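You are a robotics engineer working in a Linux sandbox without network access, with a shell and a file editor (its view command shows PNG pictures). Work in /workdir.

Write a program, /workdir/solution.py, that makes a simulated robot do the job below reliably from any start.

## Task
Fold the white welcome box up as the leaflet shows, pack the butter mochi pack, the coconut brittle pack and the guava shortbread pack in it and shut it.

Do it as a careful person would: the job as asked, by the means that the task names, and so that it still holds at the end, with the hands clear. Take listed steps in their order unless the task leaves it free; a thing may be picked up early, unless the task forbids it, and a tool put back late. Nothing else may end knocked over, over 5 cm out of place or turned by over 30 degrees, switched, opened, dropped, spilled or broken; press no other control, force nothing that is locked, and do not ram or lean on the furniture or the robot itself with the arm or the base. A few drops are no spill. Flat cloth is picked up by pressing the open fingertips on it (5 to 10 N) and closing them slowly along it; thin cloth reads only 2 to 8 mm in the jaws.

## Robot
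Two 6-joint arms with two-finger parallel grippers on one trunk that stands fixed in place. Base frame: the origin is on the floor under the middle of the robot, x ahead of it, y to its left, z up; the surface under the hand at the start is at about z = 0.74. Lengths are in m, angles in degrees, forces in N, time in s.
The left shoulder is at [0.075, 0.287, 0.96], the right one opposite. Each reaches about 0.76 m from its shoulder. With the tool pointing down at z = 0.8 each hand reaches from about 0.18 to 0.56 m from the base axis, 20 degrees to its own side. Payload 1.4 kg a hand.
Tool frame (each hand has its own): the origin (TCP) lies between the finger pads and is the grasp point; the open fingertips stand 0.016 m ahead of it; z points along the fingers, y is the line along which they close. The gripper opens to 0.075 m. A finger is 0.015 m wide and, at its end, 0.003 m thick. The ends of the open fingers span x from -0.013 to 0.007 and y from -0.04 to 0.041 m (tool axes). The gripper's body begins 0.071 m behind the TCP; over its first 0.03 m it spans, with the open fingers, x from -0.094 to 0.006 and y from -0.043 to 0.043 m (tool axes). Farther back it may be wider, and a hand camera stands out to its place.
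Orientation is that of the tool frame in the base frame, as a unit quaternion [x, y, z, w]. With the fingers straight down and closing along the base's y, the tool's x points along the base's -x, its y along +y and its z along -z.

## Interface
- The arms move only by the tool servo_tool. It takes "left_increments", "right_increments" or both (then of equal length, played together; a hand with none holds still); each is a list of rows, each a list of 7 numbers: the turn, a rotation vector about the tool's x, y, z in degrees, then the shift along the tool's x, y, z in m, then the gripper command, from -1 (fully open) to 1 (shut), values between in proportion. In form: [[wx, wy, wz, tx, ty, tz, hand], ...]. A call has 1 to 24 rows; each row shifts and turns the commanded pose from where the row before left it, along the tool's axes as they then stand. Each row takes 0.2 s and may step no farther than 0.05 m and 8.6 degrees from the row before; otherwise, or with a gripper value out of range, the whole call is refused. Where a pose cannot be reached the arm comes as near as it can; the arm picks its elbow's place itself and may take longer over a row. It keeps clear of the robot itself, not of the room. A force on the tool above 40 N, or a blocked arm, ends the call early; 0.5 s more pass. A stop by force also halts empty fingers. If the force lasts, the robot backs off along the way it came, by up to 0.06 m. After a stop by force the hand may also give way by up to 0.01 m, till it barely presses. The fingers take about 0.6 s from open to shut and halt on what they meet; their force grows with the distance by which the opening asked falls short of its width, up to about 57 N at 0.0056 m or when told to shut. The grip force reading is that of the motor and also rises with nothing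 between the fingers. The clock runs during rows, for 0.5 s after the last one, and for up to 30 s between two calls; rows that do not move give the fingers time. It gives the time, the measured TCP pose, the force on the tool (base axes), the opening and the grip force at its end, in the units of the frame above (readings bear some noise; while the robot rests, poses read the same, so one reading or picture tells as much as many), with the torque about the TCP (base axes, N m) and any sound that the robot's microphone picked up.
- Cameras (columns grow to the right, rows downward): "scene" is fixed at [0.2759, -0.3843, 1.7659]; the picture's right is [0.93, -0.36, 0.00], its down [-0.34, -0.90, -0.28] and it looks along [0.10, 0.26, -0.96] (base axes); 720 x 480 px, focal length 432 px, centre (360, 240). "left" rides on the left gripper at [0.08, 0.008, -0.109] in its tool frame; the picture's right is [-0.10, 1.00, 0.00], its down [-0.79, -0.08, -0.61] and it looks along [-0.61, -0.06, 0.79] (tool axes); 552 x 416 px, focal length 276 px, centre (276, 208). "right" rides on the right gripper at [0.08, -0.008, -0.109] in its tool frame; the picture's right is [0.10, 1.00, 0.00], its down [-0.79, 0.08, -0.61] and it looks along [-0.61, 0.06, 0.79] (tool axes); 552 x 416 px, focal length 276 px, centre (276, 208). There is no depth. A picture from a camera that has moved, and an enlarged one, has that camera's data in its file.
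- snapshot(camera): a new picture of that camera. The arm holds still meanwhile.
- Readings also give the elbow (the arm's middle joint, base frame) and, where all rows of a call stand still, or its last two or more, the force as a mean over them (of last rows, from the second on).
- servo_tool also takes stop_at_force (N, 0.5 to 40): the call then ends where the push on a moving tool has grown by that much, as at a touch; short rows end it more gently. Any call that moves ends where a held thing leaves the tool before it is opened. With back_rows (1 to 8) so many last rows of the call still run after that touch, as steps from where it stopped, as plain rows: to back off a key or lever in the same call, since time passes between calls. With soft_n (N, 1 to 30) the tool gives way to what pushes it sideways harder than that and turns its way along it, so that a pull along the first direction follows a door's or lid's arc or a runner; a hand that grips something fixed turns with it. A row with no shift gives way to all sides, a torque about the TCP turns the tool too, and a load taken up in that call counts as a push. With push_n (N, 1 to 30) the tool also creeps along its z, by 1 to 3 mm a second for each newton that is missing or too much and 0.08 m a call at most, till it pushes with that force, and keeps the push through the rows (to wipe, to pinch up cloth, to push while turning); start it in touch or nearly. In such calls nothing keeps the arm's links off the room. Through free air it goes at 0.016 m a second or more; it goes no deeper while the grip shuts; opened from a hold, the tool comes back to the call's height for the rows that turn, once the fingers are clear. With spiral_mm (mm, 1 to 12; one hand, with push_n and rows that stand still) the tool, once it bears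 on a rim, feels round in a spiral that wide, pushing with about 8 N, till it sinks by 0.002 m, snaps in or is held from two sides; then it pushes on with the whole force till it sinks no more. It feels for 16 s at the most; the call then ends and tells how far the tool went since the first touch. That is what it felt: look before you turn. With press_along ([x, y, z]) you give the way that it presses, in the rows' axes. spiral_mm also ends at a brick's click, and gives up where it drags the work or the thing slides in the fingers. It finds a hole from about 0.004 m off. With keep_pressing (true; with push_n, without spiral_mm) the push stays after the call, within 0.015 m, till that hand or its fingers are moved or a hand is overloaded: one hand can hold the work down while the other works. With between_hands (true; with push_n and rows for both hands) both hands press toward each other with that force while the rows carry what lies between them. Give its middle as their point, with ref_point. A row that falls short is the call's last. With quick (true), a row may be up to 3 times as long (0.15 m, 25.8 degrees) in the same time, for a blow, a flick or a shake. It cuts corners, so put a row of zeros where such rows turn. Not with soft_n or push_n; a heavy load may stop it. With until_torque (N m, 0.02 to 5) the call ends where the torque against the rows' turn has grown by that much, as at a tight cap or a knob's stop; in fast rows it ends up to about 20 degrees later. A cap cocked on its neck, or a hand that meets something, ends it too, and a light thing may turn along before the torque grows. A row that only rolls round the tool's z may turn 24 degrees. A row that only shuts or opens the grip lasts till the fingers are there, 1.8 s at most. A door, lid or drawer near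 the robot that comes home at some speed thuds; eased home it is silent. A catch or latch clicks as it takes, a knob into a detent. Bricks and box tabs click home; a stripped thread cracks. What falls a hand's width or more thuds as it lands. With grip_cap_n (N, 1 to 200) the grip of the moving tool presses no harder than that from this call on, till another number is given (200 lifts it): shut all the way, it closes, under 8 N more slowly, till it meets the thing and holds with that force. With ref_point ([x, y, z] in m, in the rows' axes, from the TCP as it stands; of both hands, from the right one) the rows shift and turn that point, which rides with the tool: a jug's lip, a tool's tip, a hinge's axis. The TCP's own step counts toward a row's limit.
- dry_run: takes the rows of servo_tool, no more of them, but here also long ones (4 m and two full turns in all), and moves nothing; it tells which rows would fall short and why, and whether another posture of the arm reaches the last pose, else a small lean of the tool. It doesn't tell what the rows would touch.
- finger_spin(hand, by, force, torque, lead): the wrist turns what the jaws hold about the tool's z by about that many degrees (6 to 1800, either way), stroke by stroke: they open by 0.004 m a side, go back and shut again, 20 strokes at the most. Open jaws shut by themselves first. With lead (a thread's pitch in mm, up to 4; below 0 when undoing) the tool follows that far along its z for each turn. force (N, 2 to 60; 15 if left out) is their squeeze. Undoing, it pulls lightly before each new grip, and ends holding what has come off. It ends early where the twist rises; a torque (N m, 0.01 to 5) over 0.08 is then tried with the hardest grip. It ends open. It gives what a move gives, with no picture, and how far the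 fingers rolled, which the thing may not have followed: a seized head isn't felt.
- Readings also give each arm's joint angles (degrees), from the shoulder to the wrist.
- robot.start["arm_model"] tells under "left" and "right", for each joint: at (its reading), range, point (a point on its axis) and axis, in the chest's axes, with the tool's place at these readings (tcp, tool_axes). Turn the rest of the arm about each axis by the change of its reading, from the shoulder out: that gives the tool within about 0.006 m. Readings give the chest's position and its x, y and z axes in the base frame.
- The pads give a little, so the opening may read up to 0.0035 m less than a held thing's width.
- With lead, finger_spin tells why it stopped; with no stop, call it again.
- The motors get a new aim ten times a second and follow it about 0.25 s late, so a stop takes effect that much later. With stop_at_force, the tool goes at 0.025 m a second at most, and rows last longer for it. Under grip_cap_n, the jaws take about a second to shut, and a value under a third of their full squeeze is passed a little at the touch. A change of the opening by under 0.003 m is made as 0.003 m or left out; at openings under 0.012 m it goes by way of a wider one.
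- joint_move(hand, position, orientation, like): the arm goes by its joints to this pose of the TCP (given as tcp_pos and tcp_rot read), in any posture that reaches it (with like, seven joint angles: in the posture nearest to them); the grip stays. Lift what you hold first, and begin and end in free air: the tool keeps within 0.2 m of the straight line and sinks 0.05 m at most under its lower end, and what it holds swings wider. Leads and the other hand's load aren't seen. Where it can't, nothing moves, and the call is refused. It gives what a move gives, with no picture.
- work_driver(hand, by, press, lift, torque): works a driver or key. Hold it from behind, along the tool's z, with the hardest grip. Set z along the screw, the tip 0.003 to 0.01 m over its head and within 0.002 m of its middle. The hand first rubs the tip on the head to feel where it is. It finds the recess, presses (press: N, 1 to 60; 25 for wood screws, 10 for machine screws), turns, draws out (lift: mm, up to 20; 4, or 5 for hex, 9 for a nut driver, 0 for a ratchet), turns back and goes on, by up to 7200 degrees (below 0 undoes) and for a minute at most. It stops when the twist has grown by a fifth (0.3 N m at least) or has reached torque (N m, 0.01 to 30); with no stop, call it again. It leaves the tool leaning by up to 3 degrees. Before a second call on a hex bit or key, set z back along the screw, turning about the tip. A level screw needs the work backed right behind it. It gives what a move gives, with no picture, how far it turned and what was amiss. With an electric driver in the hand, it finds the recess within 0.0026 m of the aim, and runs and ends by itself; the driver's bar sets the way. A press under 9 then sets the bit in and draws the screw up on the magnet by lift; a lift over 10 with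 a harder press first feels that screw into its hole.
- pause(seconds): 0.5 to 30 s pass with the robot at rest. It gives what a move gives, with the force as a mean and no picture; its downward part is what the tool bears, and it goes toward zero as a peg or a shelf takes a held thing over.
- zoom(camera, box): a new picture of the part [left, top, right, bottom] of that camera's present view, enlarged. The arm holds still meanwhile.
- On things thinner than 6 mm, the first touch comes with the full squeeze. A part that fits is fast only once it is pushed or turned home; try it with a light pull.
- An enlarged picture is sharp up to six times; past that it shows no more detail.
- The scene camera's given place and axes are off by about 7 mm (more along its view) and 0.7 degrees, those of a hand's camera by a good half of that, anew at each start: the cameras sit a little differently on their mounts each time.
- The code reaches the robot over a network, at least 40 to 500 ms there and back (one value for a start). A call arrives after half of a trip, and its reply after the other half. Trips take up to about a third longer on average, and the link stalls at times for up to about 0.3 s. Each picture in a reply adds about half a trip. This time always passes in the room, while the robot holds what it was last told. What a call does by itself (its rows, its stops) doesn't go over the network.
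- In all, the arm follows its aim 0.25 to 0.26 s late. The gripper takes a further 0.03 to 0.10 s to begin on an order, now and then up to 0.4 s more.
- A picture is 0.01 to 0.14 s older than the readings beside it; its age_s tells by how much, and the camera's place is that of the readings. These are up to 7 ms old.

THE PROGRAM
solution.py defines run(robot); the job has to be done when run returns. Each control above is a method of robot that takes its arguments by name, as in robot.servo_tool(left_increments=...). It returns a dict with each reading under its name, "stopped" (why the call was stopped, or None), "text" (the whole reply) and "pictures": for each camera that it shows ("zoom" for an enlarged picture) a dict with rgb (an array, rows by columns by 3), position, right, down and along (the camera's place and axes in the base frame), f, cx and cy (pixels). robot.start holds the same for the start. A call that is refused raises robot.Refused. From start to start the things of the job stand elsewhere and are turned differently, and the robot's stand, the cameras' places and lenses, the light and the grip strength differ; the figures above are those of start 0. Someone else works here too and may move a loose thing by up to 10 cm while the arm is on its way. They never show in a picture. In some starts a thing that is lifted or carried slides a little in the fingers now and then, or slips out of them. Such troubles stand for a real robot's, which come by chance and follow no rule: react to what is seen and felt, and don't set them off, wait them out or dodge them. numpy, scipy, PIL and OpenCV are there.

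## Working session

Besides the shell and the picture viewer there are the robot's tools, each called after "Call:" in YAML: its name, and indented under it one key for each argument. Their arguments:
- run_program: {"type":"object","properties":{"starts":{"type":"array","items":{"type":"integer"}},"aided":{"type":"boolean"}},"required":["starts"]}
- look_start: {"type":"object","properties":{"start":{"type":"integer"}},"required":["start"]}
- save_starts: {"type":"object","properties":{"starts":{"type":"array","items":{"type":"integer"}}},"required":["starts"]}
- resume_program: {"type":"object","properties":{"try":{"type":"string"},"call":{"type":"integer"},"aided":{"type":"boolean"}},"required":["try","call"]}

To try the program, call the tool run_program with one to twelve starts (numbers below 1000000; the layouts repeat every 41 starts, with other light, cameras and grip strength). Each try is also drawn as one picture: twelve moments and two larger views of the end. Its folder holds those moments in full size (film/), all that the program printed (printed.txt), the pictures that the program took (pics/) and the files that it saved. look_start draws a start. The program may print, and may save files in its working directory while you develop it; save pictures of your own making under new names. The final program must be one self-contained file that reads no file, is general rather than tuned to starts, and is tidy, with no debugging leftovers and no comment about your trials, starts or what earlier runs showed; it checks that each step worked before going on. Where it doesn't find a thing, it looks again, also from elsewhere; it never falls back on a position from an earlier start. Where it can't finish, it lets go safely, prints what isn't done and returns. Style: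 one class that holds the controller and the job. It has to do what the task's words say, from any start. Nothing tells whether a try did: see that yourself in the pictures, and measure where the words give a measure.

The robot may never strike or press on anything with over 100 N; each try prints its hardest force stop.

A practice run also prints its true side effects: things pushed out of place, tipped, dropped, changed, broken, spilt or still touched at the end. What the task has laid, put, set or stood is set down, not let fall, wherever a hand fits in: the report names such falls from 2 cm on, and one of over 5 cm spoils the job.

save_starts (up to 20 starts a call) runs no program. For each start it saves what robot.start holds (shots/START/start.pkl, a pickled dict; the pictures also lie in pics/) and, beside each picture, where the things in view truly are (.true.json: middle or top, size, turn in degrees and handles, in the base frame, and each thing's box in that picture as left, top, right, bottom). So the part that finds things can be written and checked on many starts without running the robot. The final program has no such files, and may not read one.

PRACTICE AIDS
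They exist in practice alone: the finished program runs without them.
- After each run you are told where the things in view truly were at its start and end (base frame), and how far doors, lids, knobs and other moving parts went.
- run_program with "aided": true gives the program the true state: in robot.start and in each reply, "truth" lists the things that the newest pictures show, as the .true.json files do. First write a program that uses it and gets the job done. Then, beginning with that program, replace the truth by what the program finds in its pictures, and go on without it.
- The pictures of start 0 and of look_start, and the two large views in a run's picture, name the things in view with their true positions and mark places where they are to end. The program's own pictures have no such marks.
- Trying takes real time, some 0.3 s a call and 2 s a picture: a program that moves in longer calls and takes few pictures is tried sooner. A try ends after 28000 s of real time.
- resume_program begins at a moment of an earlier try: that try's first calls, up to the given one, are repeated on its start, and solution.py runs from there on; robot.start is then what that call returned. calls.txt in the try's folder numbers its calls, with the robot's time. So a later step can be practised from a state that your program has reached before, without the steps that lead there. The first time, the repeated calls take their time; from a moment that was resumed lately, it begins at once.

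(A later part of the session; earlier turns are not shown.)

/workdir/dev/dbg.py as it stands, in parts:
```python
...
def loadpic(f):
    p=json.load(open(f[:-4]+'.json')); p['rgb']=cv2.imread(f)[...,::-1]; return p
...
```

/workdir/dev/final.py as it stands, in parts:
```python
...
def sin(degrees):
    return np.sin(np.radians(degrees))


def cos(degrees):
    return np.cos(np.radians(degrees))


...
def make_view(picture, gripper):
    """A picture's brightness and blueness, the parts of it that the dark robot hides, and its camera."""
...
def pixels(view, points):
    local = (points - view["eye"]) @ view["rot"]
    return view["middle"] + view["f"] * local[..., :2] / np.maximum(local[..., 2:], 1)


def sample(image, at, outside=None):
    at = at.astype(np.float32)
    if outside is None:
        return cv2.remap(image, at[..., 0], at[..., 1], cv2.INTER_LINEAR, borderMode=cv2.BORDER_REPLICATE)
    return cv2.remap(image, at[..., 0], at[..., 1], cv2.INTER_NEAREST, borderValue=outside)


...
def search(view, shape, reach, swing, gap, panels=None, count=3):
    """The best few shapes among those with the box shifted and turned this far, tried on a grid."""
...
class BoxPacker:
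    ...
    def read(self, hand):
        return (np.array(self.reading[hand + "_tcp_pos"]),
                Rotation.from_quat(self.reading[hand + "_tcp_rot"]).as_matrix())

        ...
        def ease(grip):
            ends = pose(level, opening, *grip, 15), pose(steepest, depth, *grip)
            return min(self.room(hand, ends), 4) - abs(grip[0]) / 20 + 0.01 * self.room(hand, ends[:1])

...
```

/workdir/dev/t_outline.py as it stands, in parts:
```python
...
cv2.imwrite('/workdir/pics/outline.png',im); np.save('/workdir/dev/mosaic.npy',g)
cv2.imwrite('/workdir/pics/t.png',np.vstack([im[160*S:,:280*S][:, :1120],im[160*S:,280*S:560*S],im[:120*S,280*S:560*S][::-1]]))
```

```bash
cd /workdir/dev; cat > sheet.py <<'EOF'
import sys,glob,os; from dbg import *
run,first,last,cols=sys.argv[1],int(sys.argv[2]),int(sys.argv[3]),int(sys.argv[4])
fs=sorted((f for f in glob.glob('/workdir/runs/%s/pics/*.png'%run) if first<=int(os.path.basename(f).split('_')[0])<=last),key=lambda f:int(os.path.basename(f).split('_')[0]))
ims=[]
for f in fs:
    im=cv2.imread(f); im=im[:330] if im.shape[0]==416 else im; cv2.putText(im,os.path.basename(f)[:-4],(4,24),0,0.8,(0,255,255),2); ims.append(im)
W=1500//cols; H=W*330//552; o=[cv2.resize(i,(W,H),interpolation=cv2.INTER_AREA) for i in ims]
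while len(o)%cols: o.append(np.zeros_like(o[0]))
cv2.imwrite('/workdir/pics/t.png',np.vstack([np.hstack(o[i:i+cols]) for i in range(0,len(o),cols)])); print(len(fs))
EOF
python sheet.py 111_start39 620 800 4
```

```text
19
```

View /workdir/pics/t.png

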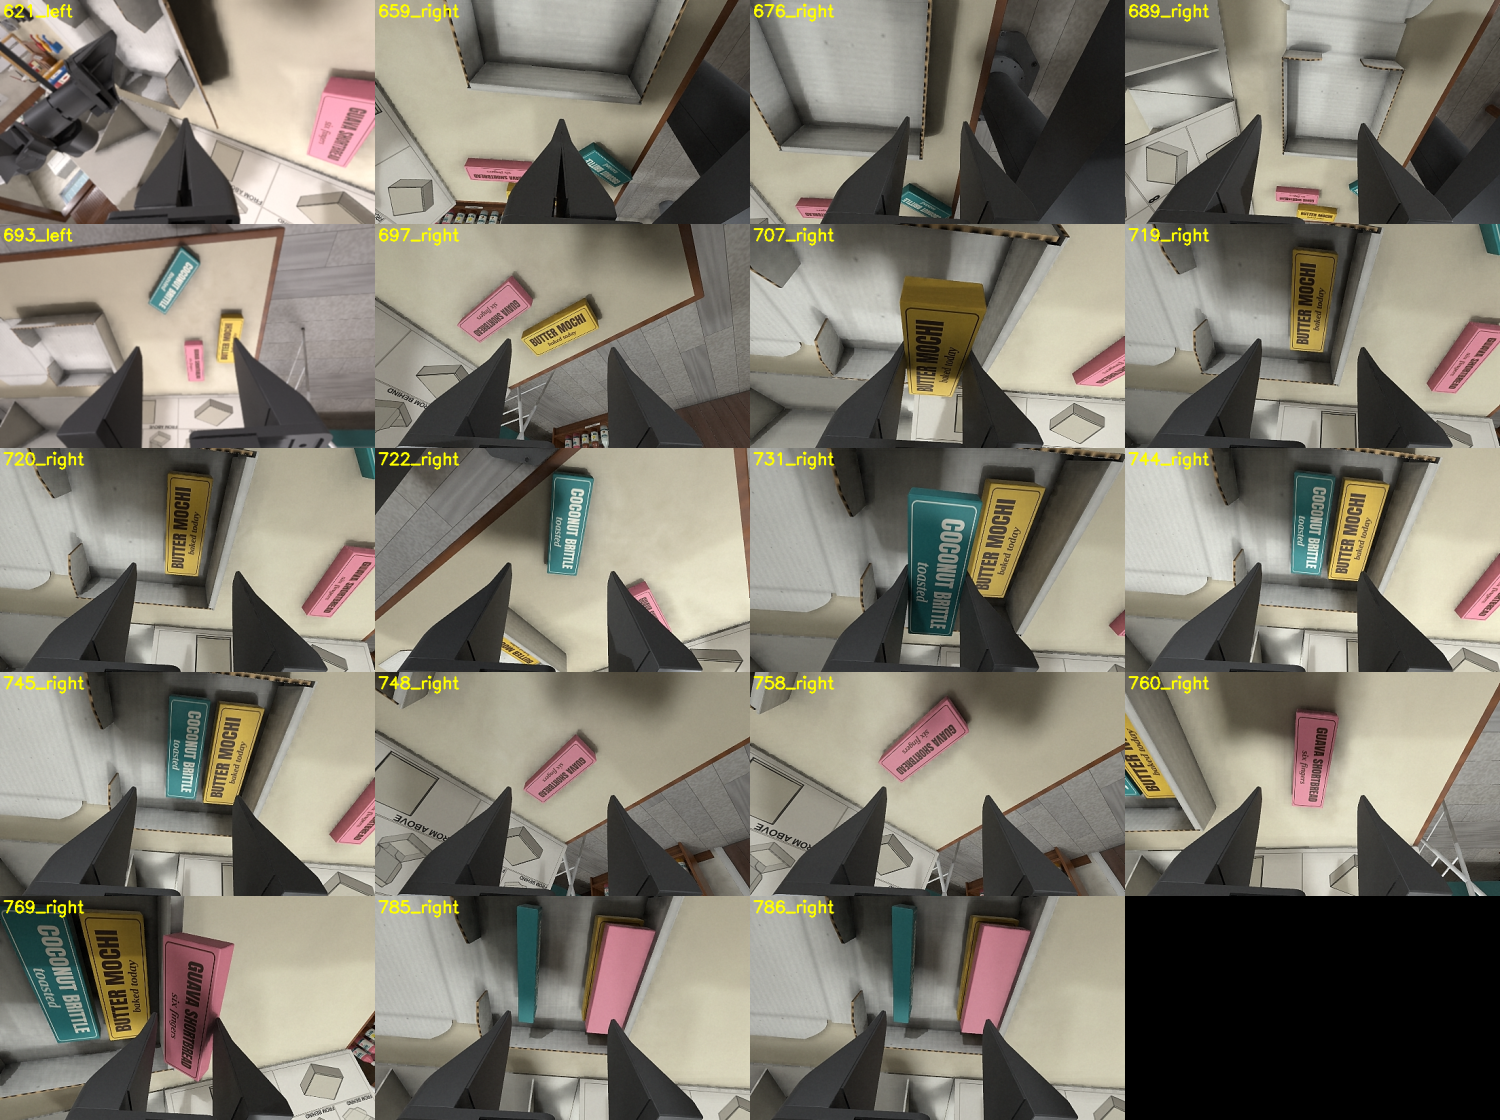

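```bash
cd /workdir/runs/111_start39; for n in 731 745 748 758 760 769 785; do echo $n $(cut -c1-150 pics/${n}_right.json); done; tail -62 calls.txt | awk '{printf "%s:%s:%s ",$1,$2,substr($4,1,2)}'; ls film; cd /workdir/dev; python - <<'EOF'
import cv2,numpy as np
r='/workdir/runs/111_start39/pics/'
cv2.imwrite('/workdir/pics/t.png',np.hstack([cv2.resize(cv2.imread(r+f),None,fx=1.35,fy=1.35) for f in('760_right.png','769_right.png')]))
EOF
```

```text
731 {"position": [0.3392, -0.2666, 0.9337], "right": [-0.1297, 0.991, -0.0333], "down": [0.7871, 0.1233, 0.6044], "along": [0.6031, 0.0522, -0.796], "f":
745 {"position": [0.3375, -0.2492, 0.9741], "right": [-0.1436, 0.9891, -0.0319], "down": [0.7904, 0.1341, 0.5977], "along": [0.5954, 0.0607, -0.8011], "f"
748 {"position": [0.3524, -0.0716, 0.9988], "right": [-0.7167, 0.6958, -0.0476], "down": [0.4684, 0.5309, 0.7063], "along": [0.5167, 0.4839, -0.7063], "f"
758 {"position": [0.3488, -0.0624, 0.9858], "right": [-0.713, 0.6995, -0.0503], "down": [0.4785, 0.5376, 0.6944], "along": [0.5127, 0.471, -0.7179], "f":
760 {"position": [0.3358, -0.0103, 0.9634], "right": [-0.0263, 0.9996, -0.0046], "down": [0.7547, 0.0229, 0.6556], "along": [0.6555, 0.0138, -0.7551], "f"
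769 {"position": [0.3381, -0.2679, 0.9343], "right": [-0.0648, 0.9688, 0.2392], "down": [0.7934, -0.0954, 0.6012], "along": [0.6052, 0.2287, -0.7625], "f"
785 {"position": [0.3394, -0.2945, 0.9766], "right": [-0.1379, 0.9899, -0.0325], "down": [0.7946, 0.1302, 0.5931], "along": [0.5913, 0.056, -0.8045], "f":
675:1065.0:se 676:1066.8:se 677:1066.9:sn 678:1067.9:se 679:1068.7:se 680:1069.7:se 681:1070.6:se 682:1071.6:se 683:1072.7:se 684:1073.7:se 685:1074.5:se 686:1075.3:se 687:1076.9:se 688:1079.0:se 689:1080.8:se 690:1080.9:sn 691:1081.1:sn 692:1084.9:se 693:1085.0:sn 694:1088.7:se 695:1089.6:se 696:1090.4:se 697:1091.4:se 698:1092.2:se 699:1099.3:se 700:1101.5:se 701:1103.5:se 702:1106.7:se 703:1106.8:sn 704:1110.3:se 705:1110.4:sn 706:1112.8:se 707:1113.6:se 708:1114.4:se 709:1115.4:se 710:1116.3:se 711:1119.9:se 712:1125.3:se 713:1127.5:se 714:1127.6:sn 715:1130.4:se 716:1131.4:se 717:1132.5:se 718:1133.5:se 719:1134.4:se 720:1135.4:se 721:1136.5:se 722:1137.5:se 723:1138.4:se 724:1139.2:se 725:1140.0:se 726:1141.8:se 727:1143.9:se 728:1145.7:se 729:1145.8:sn 730:1146.0:sn 731:1177.3:se 732:1179.5:se 733:1180.9:se 734:1182.9:se 735:1185.0:se 736:1188.4:se 00_0s.png
01_46s.png
02_87s.png
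03_143s.png
04_203s.png
05_282s.png
06_393s.png
07_544s.png
08_750s.png
09_879s.png
10_1030s.png
11_1188s.png
```

View /workdir/pics/t.png

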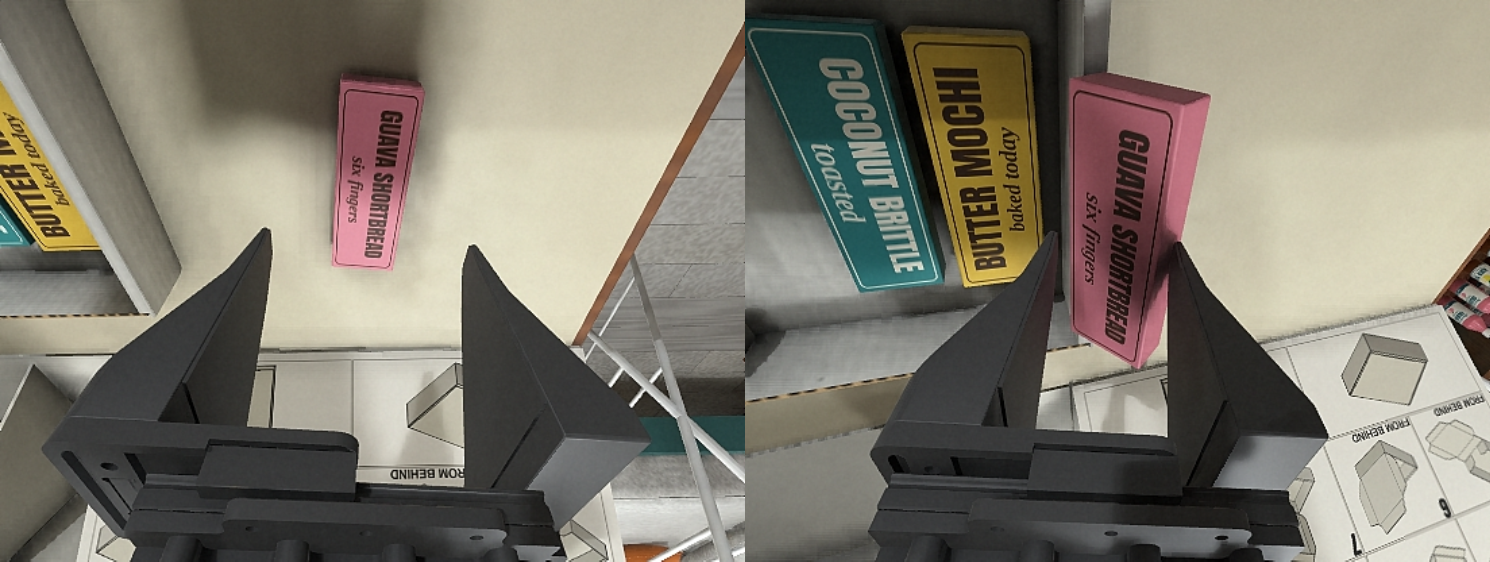

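```bash
cd /workdir/dev; python sheet.py 111_start35 1080 1400 5; cd /workdir/runs/111_start35; for f in $(ls pics/1[1-3]??_*.json); do echo -n "$(basename $f .json) $(cut -c14-40 $f) "; done
```

```text
22
1109_right [0.2836, -0.0404, 1.1147],  1111_right [0.2772, -0.0607, 1.1203],  1113_right [0.2637, -0.2088, 1.1249],  1115_left [0.3695, 0.191, 0.9286], "r 1144_right [0.2839, -0.0339, 1.1154],  1146_right [0.2747, -0.0394, 1.1208],  1148_right [0.2604, -0.1858, 1.124], " 1150_left [0.3653, 0.2135, 0.93], "ri 1179_right [0.2796, -0.0109, 1.1174],  1181_right [0.2676, -0.0197, 1.1217],  1183_right [0.2535, -0.1647, 1.1256],  1185_left [0.3668, 0.235, 0.9288], "r 1213_right [0.2787, 0.0079, 1.1165], " 1215_right [0.2682, -0.0036, 1.1164],  1217_right [0.254, -0.1451, 1.1282], " 1219_left [0.3735, 0.2562, 0.9287], " 1249_right [0.2748, 0.0253, 1.1114], " 1251_right [0.2639, -0.0026, 1.117], " 1253_right [0.2495, -0.1485, 1.1281],  
```

View /workdir/pics/t.png

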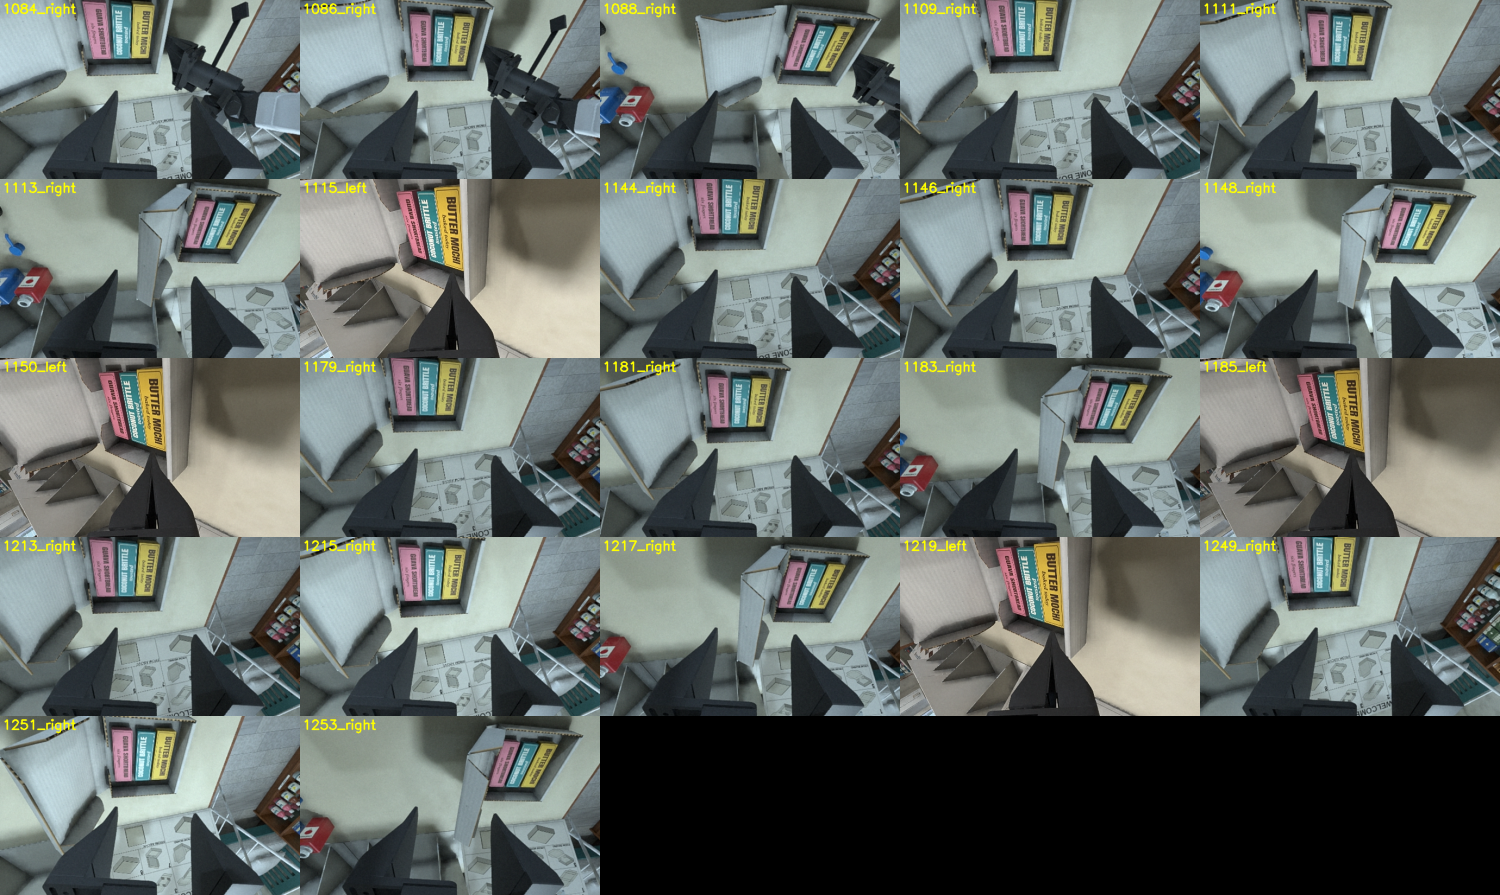

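```bash
cd /workdir/runs; for d in 110_start* 107_start*; do echo -n "$d: "; python3 - $d <<'EOF'
import re,sys
t=open(sys.argv[1]+'/log.txt').read()
seq=re.findall(r'(right side|left side|lid flap|left lid wing|right lid wing) \((-?\d+), (-?\d+)\) ease.*? M \w+=(-?\d+)',t,flags=re.S)
o='';last=None
for n,p,s,a in seq:
    k=''.join(w[0] for w in n.split())
    o+=(' | %s '%k if k!=last else ',')+a; last=k
w=re.findall(r'llw=(\d+).*?rlw=(\d+)',t)
print(o,' W',' '.join('/'.join(x) for x in w[:3]), 'stops',len(re.findall('stopped',t)))
EOF
done
```

```text
110_start20:  | rs 12,25,35,70 | ls 23,57,84 | lf 23,35,82 | llw 20,68,97 | rlw 18,34,66,92  W 96/92 96/92 96/92 stops 0
110_start21:  | rs 16,29,48,80 | ls 22,59,85 | lf 23,66 | llw 5,7,27,77,98 | rlw 14,32,63,90,99  W 98/99 98/98 98/98 stops 2
110_start22:  | rs 11,22,31,49,68 | ls 22,47,78 | lf 24,64 | llw 25,44,92 | rlw 0,6,20,36,63,84,96  W 91/96 91/96 91/96 stops 2
110_start23:  | rs 4,4,4,4,17,28,49,79 | ls 17,34,73 | lf 24,67 | llw 14,51,86,95 | rlw 17,33,58,74,94  W 95/94 95/91 95/91 stops 3
110_start24:  | rs 2,17,28,49,81 | ls 18,46,74 | lf 23,66 | llw 24,70,97 | rlw 17,35,75,97  W 97/97 97/96 97/96 stops 0
110_start25:  | rs 1,1,1,2,15,24,31,68 | ls 17,34,74 | lf 22,65 | llw 8,27,79,98 | rlw 1,3,15,32,74,96  W 97/96 97/96 97/96 stops 1
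110_start26:  | rs 15,27,48,76 | ls 20,48,82 | lf 22,63 | llw 8,25,74,96 | rlw 16,34,78,98  W 96/98 96/96 96/96 stops 0
110_start27:  | rs 5,6,11,22,30,37,70 | ls 22,35,72 | lf 25,64 | llw 23,39,86,100 | rlw 18,33,63,85,96  W 99/96 99/96 99/96 stops 3
110_start28:  | rs 3,4,16,28,49,78 | ls 21,47,84 | lf 12,62 | llw 16,40,86,101 | rlw 0,0,0,0,0,2,10,27,42,79,95  W 100/95 100/95 100/95 stops 1
110_start29:  | rs 17,28,46,70 | ls 22,59,84 | lf 22,64 | llw 22,68,95 | rlw 19,34,75,96  W 94/96 94/95 94/95 stops 2
110_start30:  | rs 9,24,46,73 | ls 7,10,15,23,32,71 | lf 23,63 | llw 9,33,89 | rlw 19,52,97  W 89/97 89/90 89/90 stops 0
110_start48:  | rs 15,28,46,80 | ls 22,50,84 | lf 24,66 | llw 24,71,97 | rlw 15,34,67,96  W 97/96 97/96 97/96 stops 1
107_start43:  | rs 18,30,52,81 | ls 23,59,84 | lf 22,67 | llw 19,68,86,100 | rlw 6,20,35,77,95  W 100/95 100/92 100/92 stops 1
107_start44:  | rs 16,28,35,55,82 | ls 22,35,74 | lf 20,64 | llw 17,65,98 | rlw 18,34,64,93  W 98/93 98/93 98/93 stops 2
107_start46:  | rs 16,28,48,76 | ls 22,68 | lf 22,65 | llw 6,20,68,97 | rlw 6,23,54,88,98  W 97/98 97/98 97/98 stops 1
107_start47:  | rs 15,28,70 | ls 13,33,73 | lf 22,66 | llw 5,10,48,86,100 | rlw 9,27,56,90,98  W 100/98 100/98 100/98 stops 3
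107_start48:  | rs 14,27,38,72 | ls 21,47,75  W  stops 2
107_start50:  | rs 12,24,44,72 | ls 14,32,73 | lf 23,64 | llw 21,68,80,89,92 | rlw 14,31,60,85,100  W 92/100 92/96 92/96 stops 7
107_start52:  | rs 8,21,30,50,75 | ls 22,60,86 | lf 22,65 | llw 24,75,98 | rlw 3,3,15,31,61,85,99  W 97/99 97/95 97/95 stops 5
107_start53:  | rs 14,26,46,74 | ls 18,35,73 | lf 24,49,64 | llw 15,51,86,94 | rlw 18,32,59,92  W 94/92 94/92 94/92 stops 4
107_start54:  | rs 17,29,50,82 | ls 22,59,84 | lf 23,66 | llw 8,52,86,93 | rlw 19,34,61,93  W 92/93 92/93 92/93 stops 3
107_start56:  | rs 4,13,26,46,79 | ls 20,57,84 | lf 22,64 | llw 2,19,67,96 | rlw 3,16,34,77,98  W 95/98 95/97 95/97 stops 0
107_start57:  | rs 7,10,24,35,70 | ls 14,34,74 | lf 23,65 | llw 21,68,96 | rlw 2,10,31,77,98  W 96/98 96/97 96/97 stops 0
107_start58:  | rs 16,28,49,80 | ls 18,36,68 | lf 22,65 | llw 11,48,93 | rlw 4,18,35,78,98  W 93/98 93/97 93/97 stops 0
```

```bash
cd /workdir/runs; f(){ grep -A2 -- "$2 (" $1/log.txt | tr '\n' ' ' | sed "s/$2 (/\n(/g" | head -$3 | tail -n +2 | sed 's/ lf=[0-9+-]*//g; s/L[rl][0-9]*([-0-9,]*);*//g' | cut -c1-330; echo; }; f 110_start23 "right side" 7; f 110_start25 "right side" 7; f 110_start28 "right lid wing" 9; f 110_start27 "right side" 5; f 110_start30 "left side" 5;  f 110_start21 "left lid wing" 5; f 110_start22 "right lid wing" 5
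```

```text
(0, -1) ease 4.5 up 1.7; -2:0/w71/F24 -2:0/w71/F24 -2:0/w66/F23 -2:0/w66/F25 -2:0/w66/F24 -1:0/w66/F24 0:0/w59/F25 0:1/w59/F25 99:4/w45/F27    M rs=4+2;     
(0, -1) ease 4.5 up 1.1; -3:4/w71/F26 -3:4/w71/F24 -3:4/w65/F26<-2,0,-1> -3:4/w65/F26 99:4/w47/F27    M rs=4+2;     
(0, -1) ease 4.5 up 1.7; -2:4/w71/F23 -2:4/w71/F24 -2:4/w65/F24 -2:4/w65/F25 99:4/w49/F28    M rs=4+2;     
(0, -1) ease 4.5 up 0.6; -2:4/w71/F24 -2:4/w71/F24 -2:4/w65/F26 -2:4/w65/F26 99:4/w47/F29 <-2,-1,0>   M rs=4+2;     
(0, -1) ease 4.5 up 2.1; -3:4/w71/F22 -3:4/w70/F26 -3:4/w62/F23 -3:4/w61/F25 99:37/w46/F23<3,-2,0>    M rs=17-1;     
(0, -1) ease 4.5 up 1.5; 0:17/w75/F25 0:17/w75/F24 0:17/w66/F23 0:18/w61/F25 0:19/w61/F27 99:55/w45/F22<5,-3,0>    M rs=28-4;     

(0, -1) ease 4.5 up 4.4; -2:0/w71/F24 -2:0/w71/F24 -2:0/w66/F24 -2:0/w66/F24 -2:0/w66/F25 -1:0/w59/F24 -1:1/w59/F24 99:1/w44/F18    M rs=1+3;     
(0, -1) ease 4.5 up 3.5; -3:1/w70/F27 -3:1/w70/F25 -3:1/w64/F25<-2,0,0> -3:1/w64/F26 99:1/w48/F18    M rs=1+3;     
(0, -1) ease 4.5 up 3.3; -2:1/w71/F25 -2:1/w71/F24 -2:1/w64/F25 -2:1/w64/F27 99:1/w48/F19    M rs=1+3;     
(0, -1) ease 4.5 up 4.6; -2:1/w71/F23 -2:1/w71/F23 -2:1/w62/F26<-3,0,0> -2:1/w62/F28 99:2/w44/F17    M rs=2+4;     
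(0, -1) ease 4.5 up 3.5; -3:2/w71/F24 -3:2/w71/F25 -3:2/w62/F26 -3:2/w61/F26 -3:2/w60/F25 99:15/w44/F16 <2,0,0>   M rs=15+1;     
(0, -1) ease 4.5 up 3.3; 0:15/w75/F25 0:15/w75/F26 0:15/w66/F24 0:16/w62/F25 0:17/w62/F26 99:48/w44/F16<9,-3,-1>    M rs=24-0;     

(0, 1) ease 4.4 up 8.8; -3:0/w63/F9 -3:0/w62/F22 -3:0/w54/F24 -3:2/w50/F25 -3:2/w50/F24 99:0/w35/F25 <-4,-1,-3>  wt=93-7 iw=86-10;  wt=93-7 iw=86-10; M rlw=0-0;   wt=93-7 iw=86-10;   
(0, 1) ease 4.4 up 8.9; -4:0/w63/F9<-3,-1,-2> -4:0/w63/F23 -4:0/w54/F22 -4:0/w47/F25 -4:0/w39/F25 -4:0/w34/F26 -4:0/w25/F27 -4:0/w18/F25 -4:0/w10/F27 -4:0/w0/F26<-2,-1,0> 99:0/w0/F16   wt=93-8 iw=86-10;  wt=93-8 iw=86-10; M rlw=0-0;   wt=93-8 iw=86-10;   
(0, 1) ease 4.3 up 7.5; -2:0/w63/F7<-2,-1,-1> -2:0/w63/F24 -2:0/w54/F23 -2:-0/w47/F23 -2:0/w40/F26 -2:0/w32/F25 -2:0/w23/F26 -2:0/w15/F25 -2:0/w6/F26 -2:0/w0/F25 99:0/w0/F24 <-3,-1,-2>  wt=93-8 iw=86-10;  wt=93-8 iw=86-11; M rlw=0-0;   wt=93-8 iw=86-11;   
(0, -1) ease 4.3 up 5.0; -3:0/w63/F11 -3:0/w63/F22 -3:0/w52/F22 -3:1/w50/F23 -3:2/w50/F24 99:0/w36/F28 <-6,-4,-2>  wt=93-8 iw=86-10;  wt=93-8 iw=86-11; M rlw=0+2;   wt=93-8 iw=86-11;   
(0, -1) ease 4.3 up 3.8; -4:0/w63/F10 -4:0/w63/F21 -4:0/w53/F23 -4:2/w49/F26 -4:2/w49/F32 99:0/w33/F26 <-6,-4,-3>  wt=93-8 iw=86-11;  wt=93-8 iw=86-11; M rlw=0-0;   wt=93-8 iw=86-12;<25,13,13>  wt=93-7 iw=86-11; M rs=92+0;  wt=93-7 iw=86-11;   
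(0, 1) ease 4.4 up 8.2; -2:0/w63/F12 -2:0/w62/F21 -2:0/w54/F23 -2:1/w48/F23 -2:2/w48/F25 99:2/w34/F28 <-4,0,-3>  wt=93-7 iw=86-11;  wt=93-8 iw=86-11; M rlw=2+2;   wt=93-8 iw=86-11;   
(0, 1) ease 4.4 up 7.3; -3:2/w63/F8 -3:2/w63/F24 -3:2/w53/F22 -3:2/w49/F24 -3:3/w49/F25 99:10/w35/F27 <-4,0,-2>  wt=93-8 iw=86-12;  wt=93-8 iw=86-12; M rlw=10+0;   wt=93-8 iw=86-12;   
(0, 1) ease 4.4 up 6.7; 0:10/w75/F9<-2,-2,-1> 0:10/w75/F22 0:10/w66/F24 0:12/w62/F24 0:14/w62/F26 99:48/w41/F17   wt=93-8 iw=86-12;  wt=93-8 iw=86-12; M rlw=27-3;   wt=93-8 iw=86-12;   

(0, -1) ease 4.5 up 3.2; -2:0/w70/F24 -2:0/w70/F24 -2:0/w61/F26<-3,2,1> -2:1/w60/F24 99:5/w46/F10<7,-2,-1>    M rs=5+1;     
(0, -1) ease 4.5 up 3.6; -3:5/w70/F23 -3:5/w70/F24 -3:5/w61/F25 -3:6/w57/F25<-2,1,0> -3:6/w57/F26 99:6/w44/F11<10,-5,-1>    M rs=6+2;     
(0, -1) ease 4.5 up -0.3; -2:6/w71/F29 -2:6/w71/F24 -2:6/w62/F26 -2:7/w61/F25<-2,1,0> -2:7/w61/F25 99:11/w44/F12<4,-1,-1>    M rs=11+1;     
(0, -1) ease 4.6 up 1.2; 0:11/w75/F23 0:11/w75/F24 0:11/w66/F23 0:12/w65/F25 0:12/w65/F23 99:43/w48/F13<11,-6,-1>    M rs=22-2;  0:22/w75/F26<-37,12,5>      

(0, 1) ease 4.3 up 2.6; -2:0/w71/F27 -2:0/w71/F28 -2:0/w62/F26 -2:1/w60/F26 -2:2/w60/F25 99:7/w43/F14<-11,0,1>    M ls=7-7;   ls=7-7;   
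(0, 1) ease 4.3 up 2.6; -3:7/w70/F28 -3:7/w70/F26 -3:7/w61/F27<2,0,0> -3:9/w60/F25 -3:9/w60/F26 99:10/w43/F12<-15,1,1>    M ls=10-8;   ls=10-8;   
(0, 1) ease 4.3 up 2.3; -2:10/w71/F28 -2:10/w71/F27 -2:10/w62/F26 -2:11/w62/F27 99:15/w44/F14<-19,-1,2>    M ls=15+1;  <42,1,-3>  M rs=73-1;    
(0, 1) ease 4.3 up 0.2; 0:15/w75/F30 0:15/w75/F28 0:15/w66/F27 0:16/w64/F25 0:17/w64/F26 99:47/w44/F18<-30,0,3>    M ls=23-3;  <30,1,-2>  M rs=73-1;    

(0, -1) ease 4.3 up 10.1; -3:0/w62/F24 -3:0/w62/F24 -3:0/w53/F22 -3:1/w51/F21 -3:2/w51/F21 99:5/w34/F13<-4,2,-2>    M llw=5+1;     
(0, -1) ease 4.3 up 10.1; -4:5/w62/F22 -4:5/w62/F23 -4:5/w54/F22 -4:5/w48/F22 -4:6/w48/F21 99:7/w32/F15<-8,5,-4>    M llw=7+1;     
(0, 1) ease 4.4 up 7.1; -2:7/w62/F21 -2:7/w62/F23 -2:7/w55/F23 -2:8/w55/F22  >>894 stopped in row 9 (right hand): the held thing left the tool 99:27/w36/F2<-8,4,-4>    M llw=27-1;  <21,-15,10>  M rs=92+0;    
(0, -1) ease 4.4 up 9.3; 0:27/w74/F22 0:27/w74/F25 0:27/w65/F26 0:29/w64/F26 0:29/w64/F24 99:136/w20/F18<-4,2,-2>    M llw=77-1;     

(0, 1) ease 4.4 up 12.5; -3:0/w63/F12<-2,-1,-1> -3:0/w63/F22 -3:0/w53/F22 -3:0/w47/F24 -3:2/w47/F25 99:0/w33/F20 <-4,-1,-2>  wt=93-7 iw=86-10;  wt=93-7 iw=86-10; M rlw=0+2;   wt=93-7 iw=86-10;   
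(0, -1) ease 4.3 up 11.1; -4:0/w62/F14 -4:0/w62/F24 -4:0/w53/F23 -4:1/w49/F24 -4:2/w49/F23 99:6/w33/F20 <-6,-5,-2>  wt=93-8 iw=86-10;  wt=93-8 iw=86-11; M rlw=6+2;   wt=93-8 iw=86-11;   
(0, -1) ease 4.3 up 9.1; -2:6/w63/F15 -2:6/w63/F21 -2:6/w53/F22 -2:7/w51/F24 -2:7/w51/F27 99:41/w36/F18 <-4,-3,-1>  wt=93-8 iw=86-11;  wt=93-8 iw=86-11; M rlw=20-0;   wt=93-8 iw=86-11;   
(0, -1) ease 4.4 up 9.5; 0:20/w75/F17 0:20/w75/F22 0:20/w65/F22 0:22/w62/F24 0:23/w62/F26 99:63/w39/F16<3,3,2> <-4,-3,-2>  wt=93-8 iw=86-11;  wt=93-8 iw=86-11; M rlw=36-2;   wt=93-8 iw=86-12;<19,8,6>  wt=93-8 iw=86-12; M rs=92+0;  wt=93-8 iw=86-12;   
```

```bash
cd /workdir/dev; sed -n '/def pinch/,/def crease/p' box.py; cat exp_flat.py | head -40; cat t_dry.py | head -30
```

```text
    def pinch(self, name, over, dwell, bias):
        """Pins a panel's parent with one finger and works the panel up with the other.

        A low panel is taken by its free edge and rocked up; one that stands is folded over and held there.
        On a flat one both fingers must touch down, one on the card and one on the desk: the bias tilts the hand."""
        hand = "right"
        _, point, outward, depth = CREASES[name]
        angle = self.angle(name)
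        flat, low = angle < 9, angle < 45
        near = self.along(*outward)[0] < -0.7
        inset = 14 if flat else min(66 - depth * max(cos(angle - 8), 0), depth + 8)
        opening = depth + 23 if flat else 75
        level = bias - np.degrees(CARD / opening) if flat else 0
        steepest = 32 if near else 38 if flat else 44

        def pose(lean, width, pitch, side, up=0.0):
            inward = -self.along(*outward)
            axis = np.cross(UP, inward)
            rot = turn(axis, lean) @ turn(inward, pitch) @ frame(-UP, side * axis)
            middle = self.at(*point, CARD + up) + (inward * inset - turn(axis, lean) @ inward * width / 2) * MM
            return middle - rot @ [0.007 if side * pitch < 0 else -0.008 if pitch else 0, 0, TIP], rot

        def ease(grip):
            ends = pose(level, opening, *grip, 15), pose(steepest, depth, *grip)
            return min(self.room(hand, ends), 4) - abs(grip[0]) / 20 + 0.01 * self.room(hand, ends[:1])

        pitches = (0, 8, -8) if flat else (0, 12, -12, 24, -24)
        grip = max(((pitch, side) for pitch in pitches for side in (1, -1)), key=ease)
        self.approach(hand, lambda: pose(level, opening, *grip, 4), opening)
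        self.touch(hand)
        load, pivot = 25, self.at(*point, CARD) - self.along(*outward) * inset * MM
        borne = self.bearing(hand, *pose(level, opening, *grip), -self.force(hand)[2] * UP, pivot)
        up = (self.command[hand][0] - borne[0])[2] / MM
        self.note(name, grip, "ease %.1f up %.1f" % (ease(grip), up))

        def pressed(lean, width, shove=0.0, short=0.0):
            """The tool leant about its pinned finger, with the jaws told to close this much past the width."""
            push = -load * UP - shove * self.along(*outward)
            return (*self.bearing(hand, *pose(lean, width, *grip, up), push, pivot), width - short)

        def press(*step, gain=0.15, **options):
            nonlocal up
            self.move(hand, [pressed(*step)], **options)
            up = np.clip(up - gain * (load - self.force(hand)[2]), -8, 12)
            self.trace(name, step[0])

        for count in (4, 1):
            press(level, opening, gain=0.3, count=count, grip_cap_n=200)
        if low:
            lean = level
            for _ in range(8):
                before = self.width(hand)
                press(lean, before - 2, 0, 8, count=2, grip_cap_n=14)
                if before - self.width(hand) < 1:
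                    if before < opening - 5 or not flat:
                        break
                    lean += 0.8
            pinned, leans = self.width(hand) - depth * cos(angle), np.linspace(0, steepest - level, 9)[1:]
            rises = np.minimum(depth * sin(angle) + pinned * sin(leans), depth)
            widths = pinned * cos(leans) + np.sqrt(depth ** 2 - rises ** 2) - leans / 9
            shorts = np.minimum(8, widths - pinned * sin(over) / sin(over - leans))
            self.move(hand, [pressed(level + lean, width, 5, short) for lean, width, short in zip(leans, widths, shorts)],
                      sweep=4.5)
            lean = steepest
        else:
            for bend in np.linspace(30, over, 8):
                x, z = 0.75 * depth * cos(bend) + inset, 0.75 * depth * sin(bend) - CARD
                x = max(x, 9)
                lean = np.clip(np.degrees(np.arctan2(z, x)), 0, steepest)
                press(lean, x / cos(lean), np.interp(bend, (50, 110, 150, 175), (0, 9, 9, 5)), count=2, grip_cap_n=30)
        self.wait(4 if low else dwell)
        self.trace(name, 99)
        load = 16
        self.move(hand, [pressed(lean, width, 2) for width in np.linspace(self.width(hand), 75, 11)[1:]], grip_cap_n=200)
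        self.lift(hand, 20)
        self.measure(hand, vantages(name), {name: (max(int(angle) - 12, -2), int(0.66 * over) + 8, 2)})
        print()

    def crease(self, name, x, over, dwell, rest):
from job import *; from runner import *
class J(Aided,BoxPacker):
    def trial(s,name,side,pitch,yaw,off,squeeze,step,load=26,n=3):
        hand='right'; s.look()
        _, point, outward, depth = CREASES[name]
        valley, inward = s.at(*point, CARD), -s.along(*outward)
        axis=np.cross(UP,inward); inset=75-depth-8
        upright=turn(UP,yaw)@turn(inward,pitch)@frame(-UP,side*axis)
        corner = 0.007 if upright[2, 0] < -0.05 else -0.008 if upright[2, 0] > 0.05 else 0.0
        def pose(lean,width,pivot):
            rot=turn(axis,lean)@upright
            y=rot[:,1]*np.sign(rot[:,1]@inward)
            return pivot-y*width/2*MM-rot@[corner,0,TIP],rot
        pivot=valley+inward*inset*MM
        hs=[]
        for lean in (-9,5):
            p,rot=pose(lean,75,pivot); above=UP*(4-min(0,75*sin(lean)+3))*MM
            if hs: s.move({hand:[(s.command[hand][0]+UP*8*MM,rot),(p+above,rot)]})
            else: s.travel(hand,p+above,rot,75,0.80)
            hs.append(s.touch(hand)-p[2])
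        level=-9+np.degrees((hs[0]-hs[1])/(75*MM)); pivot=pivot+UP*hs[1]; start=level+off; sink=0
        def press(lean,opening,width=None,**o):
            nonlocal sink
            p,rot=pose(lean,width or s.width(hand)-0.5,pivot-UP*sink)
            push=load*(0.2*inward*(lean>start+1)-UP)
            s.move({hand:[(*s.bearing(hand,p,rot,push,pivot),opening)]},**o)
            sink=np.clip(sink+0.1*MM*(load-s.force(hand)[2]),-3*MM,5*MM)
        out=[]
        for k in range(n):
            press(start,75,75,grip_cap_n=200)
            for _ in range(5):
                b=s.width(hand); press(start,0,count=3,grip_cap_n=squeeze)
                if b-s.width(hand)<1: break
            w0=s.width(hand); tr=['w%.0f:%.0f'%(w0,s.true(name))]
            for lean in np.arange(start+step,level+11.1,step):
                press(lean,w0-6,sweep=4.5); tr.append('%.0f'%s.true(name))
                if s.width(hand)<w0-4: break
            ok=s.width(hand)>=w0-4
            out.append(','.join(tr)+('+' if ok else '-'))
            press(level+4,75,75,grip_cap_n=200)
from fake import *
import sys,time
class B(Box):
    seats=0
    def seat(s): s.heard='click'*s.seats; s.seats+=1; super().seat()
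    def transfer(s,name,*plan): print(name[0],plan[0],plan[1],plan[2].round(),plan[3].round(),end=' | '); super().transfer(name,*plan)
import builtins,box; box.print=lambda *a:None
for n in map(int,sys.argv[1:]):
    j=dry(B,n); print('==',n,j.shape[:3]); t=time.time()
    for f in (j.fold_sides,j.square_sides,j.fold_ears,j.reach_under,j.roll_front,j.pack,j.fold_flap,j.fold_wings,j.shut):
        try: f()
        except RuntimeError as e: print('FAIL',e)
        print(f.__name__,j.robot.n,'%.0fs'%(time.time()-t),end='; ')
    print()
```

```bash
cd /workdir/dev; python sheet.py 111_start36 60 150 4; cd /workdir/runs/111_start36; python - <<'EOF'
import cv2,numpy as np,glob
a=cv2.imread('/workdir/pics/t.png'); fs=sorted(glob.glob('film/*.png'))[7:11]
b=np.hstack([cv2.resize(cv2.imread(f)[130:400,130:430],(375,338),interpolation=cv2.INTER_CUBIC) for f in fs]); print(cv2.imread(fs[0]).shape)
cv2.imwrite('/workdir/pics/t.png',np.vstack([a,b]))
EOF
```

```text
12
(400, 640, 3)
```

View /workdir/pics/t.png

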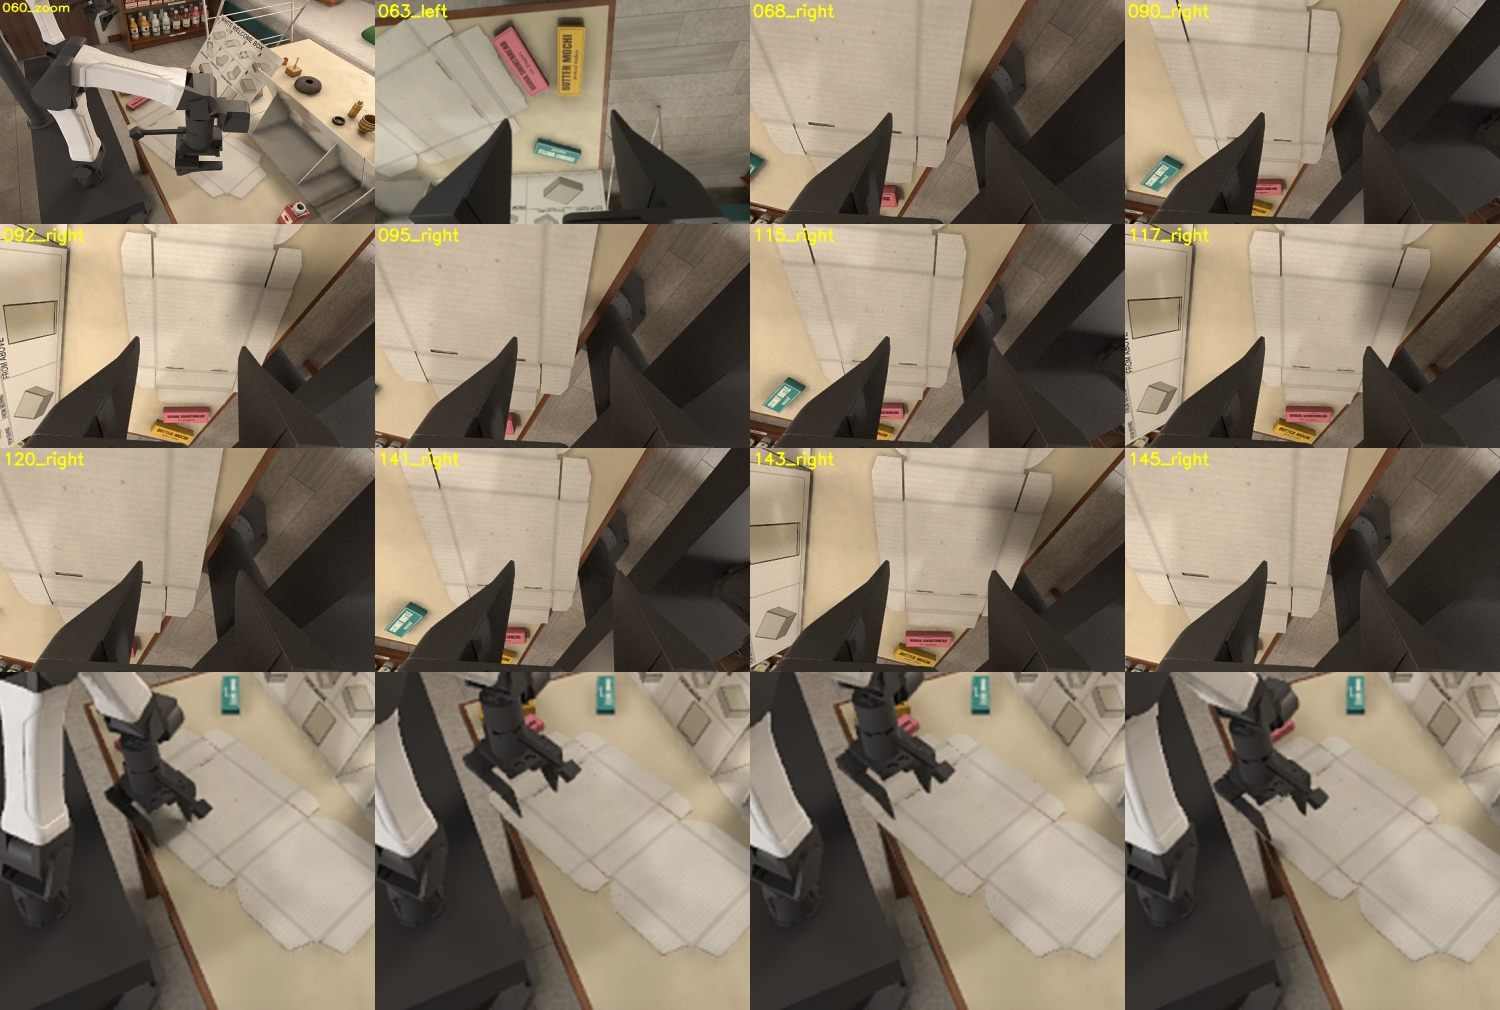

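```bash
cd /workdir/runs; cat > ../dev/t_flat.py <<'EOF'
import re,sys,glob,numpy as np
rows=[]
for d in sorted(sum((glob.glob('/workdir/runs/%s_start*'%r) for r in sys.argv[1:]),[])):
    try: t=open(d+'/log.txt').read()
    except: continue
    pos=None
    for m in re.finditer(r'\[(0\.\d+), (-?0\.\d+)\] (-?[\d.]+)|<(-?\d+),(-?\d+),(-?\d+)>|(right side|left side|lid flap|left lid wing|right lid wing) \((-?\d+), (-?\d+)\) ease (\S+) up (\S+);(?=(.*?) M \w+=(-?\d+))',t,flags=re.S):
        if m[1]: pos=np.array([float(m[1])*1e3,float(m[2])*1e3,float(m[3])])
        elif m[4]: pos=pos+[int(m[4]),int(m[5]),(int(m[6])+180)%360-180] if pos is not None else None
        elif pos is not None:
            body=m[12]; st=re.findall(r'(-?\d+):(-?\d+)/w(\d+)/F(-?\d+)',body)
            if not st: continue
            pt={'right side':(86,0),'left side':(-86,0),'lid flap':(0,312),'left lid wing':(-82,225),'right lid wing':(82,225)}[m[7]]
            a=np.radians(pos[2]); p=pos[:2]+np.array([[np.cos(a),-np.sin(a)],[np.sin(a),np.cos(a)]])@pt
            rows.append(dict(run=d.split('/')[-1],name=''.join(w[0] for w in m[7].split()),side=int(m[9]),up=float(m[11]),r=np.hypot(p[0]-75,p[1]+287),p=p,a0=int(st[0][1]),F0=int(st[0][3]),flat=int(st[0][0])<0 or int(st[0][2])<73,w=int(st[-2][2]),a=int(st[-1][1]),F=int(st[-1][3]),rest=int(m[13]),stop=bool(re.search('stopped.*force',body)),text=body))
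if __name__=='__main__':
  for n in ('rs','ls','lf','llw','rlw'):
    R=[r for r in rows if r['name']==n]
    for lo,hi in ((0,230),(230,260),(260,290),(290,320),(320,380),(380,700)):
      for side in (1,-1):
        S=[r for r in R if lo<=r['r']<hi and r['side']==side]; Fl=[r for r in S if r['flat']]
        if S: print(n,lo,hi,'side',side,'n',len(S),'stops',sum(r['stop'] for r in S),'flat',len(Fl),'held',sum(r['a']>25 for r in Fl),'gain>6',sum(r['rest']-r['a0']>6 for r in Fl),'F0<18',sum(r['F0']<18 for r in S),'up %.1f'%np.mean([r['up'] for r in S]))
EOF
python ../dev/t_flat.py 103 104 105 106 107 110; grep -h -o "stopped.\{0,70\}" 1{07,10}_start*/log.txt | sed 's/[0-9]\+/N/g' | sort | uniq -c
```

```text
rs 230 260 side -1 n 21 stops 0 flat 8 held 0 gain>6 5 F0<18 2 up 2.2
rs 260 290 side 1 n 9 stops 0 flat 5 held 0 gain>6 3 F0<18 1 up 1.9
rs 260 290 side -1 n 21 stops 0 flat 10 held 0 gain>6 5 F0<18 2 up 2.7
rs 290 320 side 1 n 7 stops 0 flat 0 held 0 gain>6 0 F0<18 0 up 1.0
rs 290 320 side -1 n 50 stops 1 flat 14 held 0 gain>6 10 F0<18 0 up 1.7
rs 320 380 side 1 n 9 stops 0 flat 3 held 2 gain>6 2 F0<18 5 up 2.7
rs 320 380 side -1 n 41 stops 1 flat 13 held 4 gain>6 7 F0<18 0 up 1.7
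ls 380 700 side 1 n 98 stops 2 flat 32 held 0 gain>6 30 F0<18 0 up 2.2
ls 380 700 side -1 n 6 stops 1 flat 4 held 0 gain>6 4 F0<18 0 up 3.6
lf 290 320 side 1 n 2 stops 0 flat 1 held 0 gain>6 1 F0<18 0 up 2.0
lf 320 380 side 1 n 59 stops 0 flat 28 held 25 gain>6 28 F0<18 0 up 2.9
lf 380 700 side 1 n 4 stops 0 flat 2 held 2 gain>6 2 F0<18 0 up 4.1
llw 320 380 side 1 n 5 stops 3 flat 1 held 1 gain>6 1 F0<18 1 up 6.8
llw 320 380 side -1 n 1 stops 0 flat 0 held 0 gain>6 0 F0<18 1 up 13.0
llw 380 700 side 1 n 47 stops 7 flat 11 held 4 gain>6 9 F0<18 0 up 3.8
llw 380 700 side -1 n 59 stops 8 flat 27 held 8 gain>6 22 F0<18 0 up 5.6
rlw 230 260 side 1 n 3 stops 0 flat 0 held 0 gain>6 0 F0<18 2 up 9.4
rlw 230 260 side -1 n 20 stops 0 flat 3 held 1 gain>6 1 F0<18 20 up 5.8
rlw 260 290 side 1 n 54 stops 0 flat 23 held 11 gain>6 17 F0<18 30 up 5.1
rlw 260 290 side -1 n 35 stops 1 flat 12 held 7 gain>6 8 F0<18 23 up 4.8
rlw 290 320 side 1 n 38 stops 0 flat 13 held 0 gain>6 5 F0<18 12 up 4.6
rlw 320 380 side 1 n 1 stops 0 flat 0 held 0 gain>6 0 F0<18 0 up -1.9
rlw 320 380 side -1 n 2 stops 0 flat 0 held 0 gain>6 0 F0<18 1 up 0.2
      1 stopped (right hand): the arm was blocked (hand on something outside)
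      3 stopped in row N (left hand): the arm was blocked (arm near the other arm)
      3 stopped in row N (left hand): the held thing left the tool
      1 stopped in row N (right hand): the force on the tool passed its limit at N 
     24 stopped in row N (right hand): the force on the tool passed its limit at N N
     11 stopped in row N (right hand): the held thing left the tool
```

```bash
cd /workdir/dev; cat > t_desk.py <<'EOF'
from dbg import *
import sys
ims=[]
for r in sys.argv[1:]:
    p=loadpic('/workdir/runs/%s/pics/000_scene.png'%r); v=make_view(p,False)
    xs,ys=np.arange(760,120,-2.),np.arange(400,-700,-2.)
    P=np.stack(np.broadcast_arrays(xs[:,None],ys[None],740.),-1); at=pixels(v,P)
    im=sample(np.ascontiguousarray(p['rgb'][...,::-1]),at).copy()
    for x in (200,250,300,350):
        for y0 in range(0,im.shape[1],40): cv2.line(im,(y0,int((760-x)/2)),(y0+6,int((760-x)/2)),(0,255,0),1)
        cv2.putText(im,str(x),(2,int((760-x)/2)),0,0.4,(0,255,255),1)
    cv2.putText(im,r,(4,14),0,0.5,(0,255,255),1); ims.append(im[:,25:525])
cv2.imwrite('/workdir/pics/t.png',np.vstack([np.hstack(ims[i:i+3]) for i in range(0,len(ims),3)]))
EOF
python t_desk.py 111_start36 111_start32 111_start33 111_start35 111_start40 111_start37 110_start28 110_start22 110_start23
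```

```text
(no output)
```

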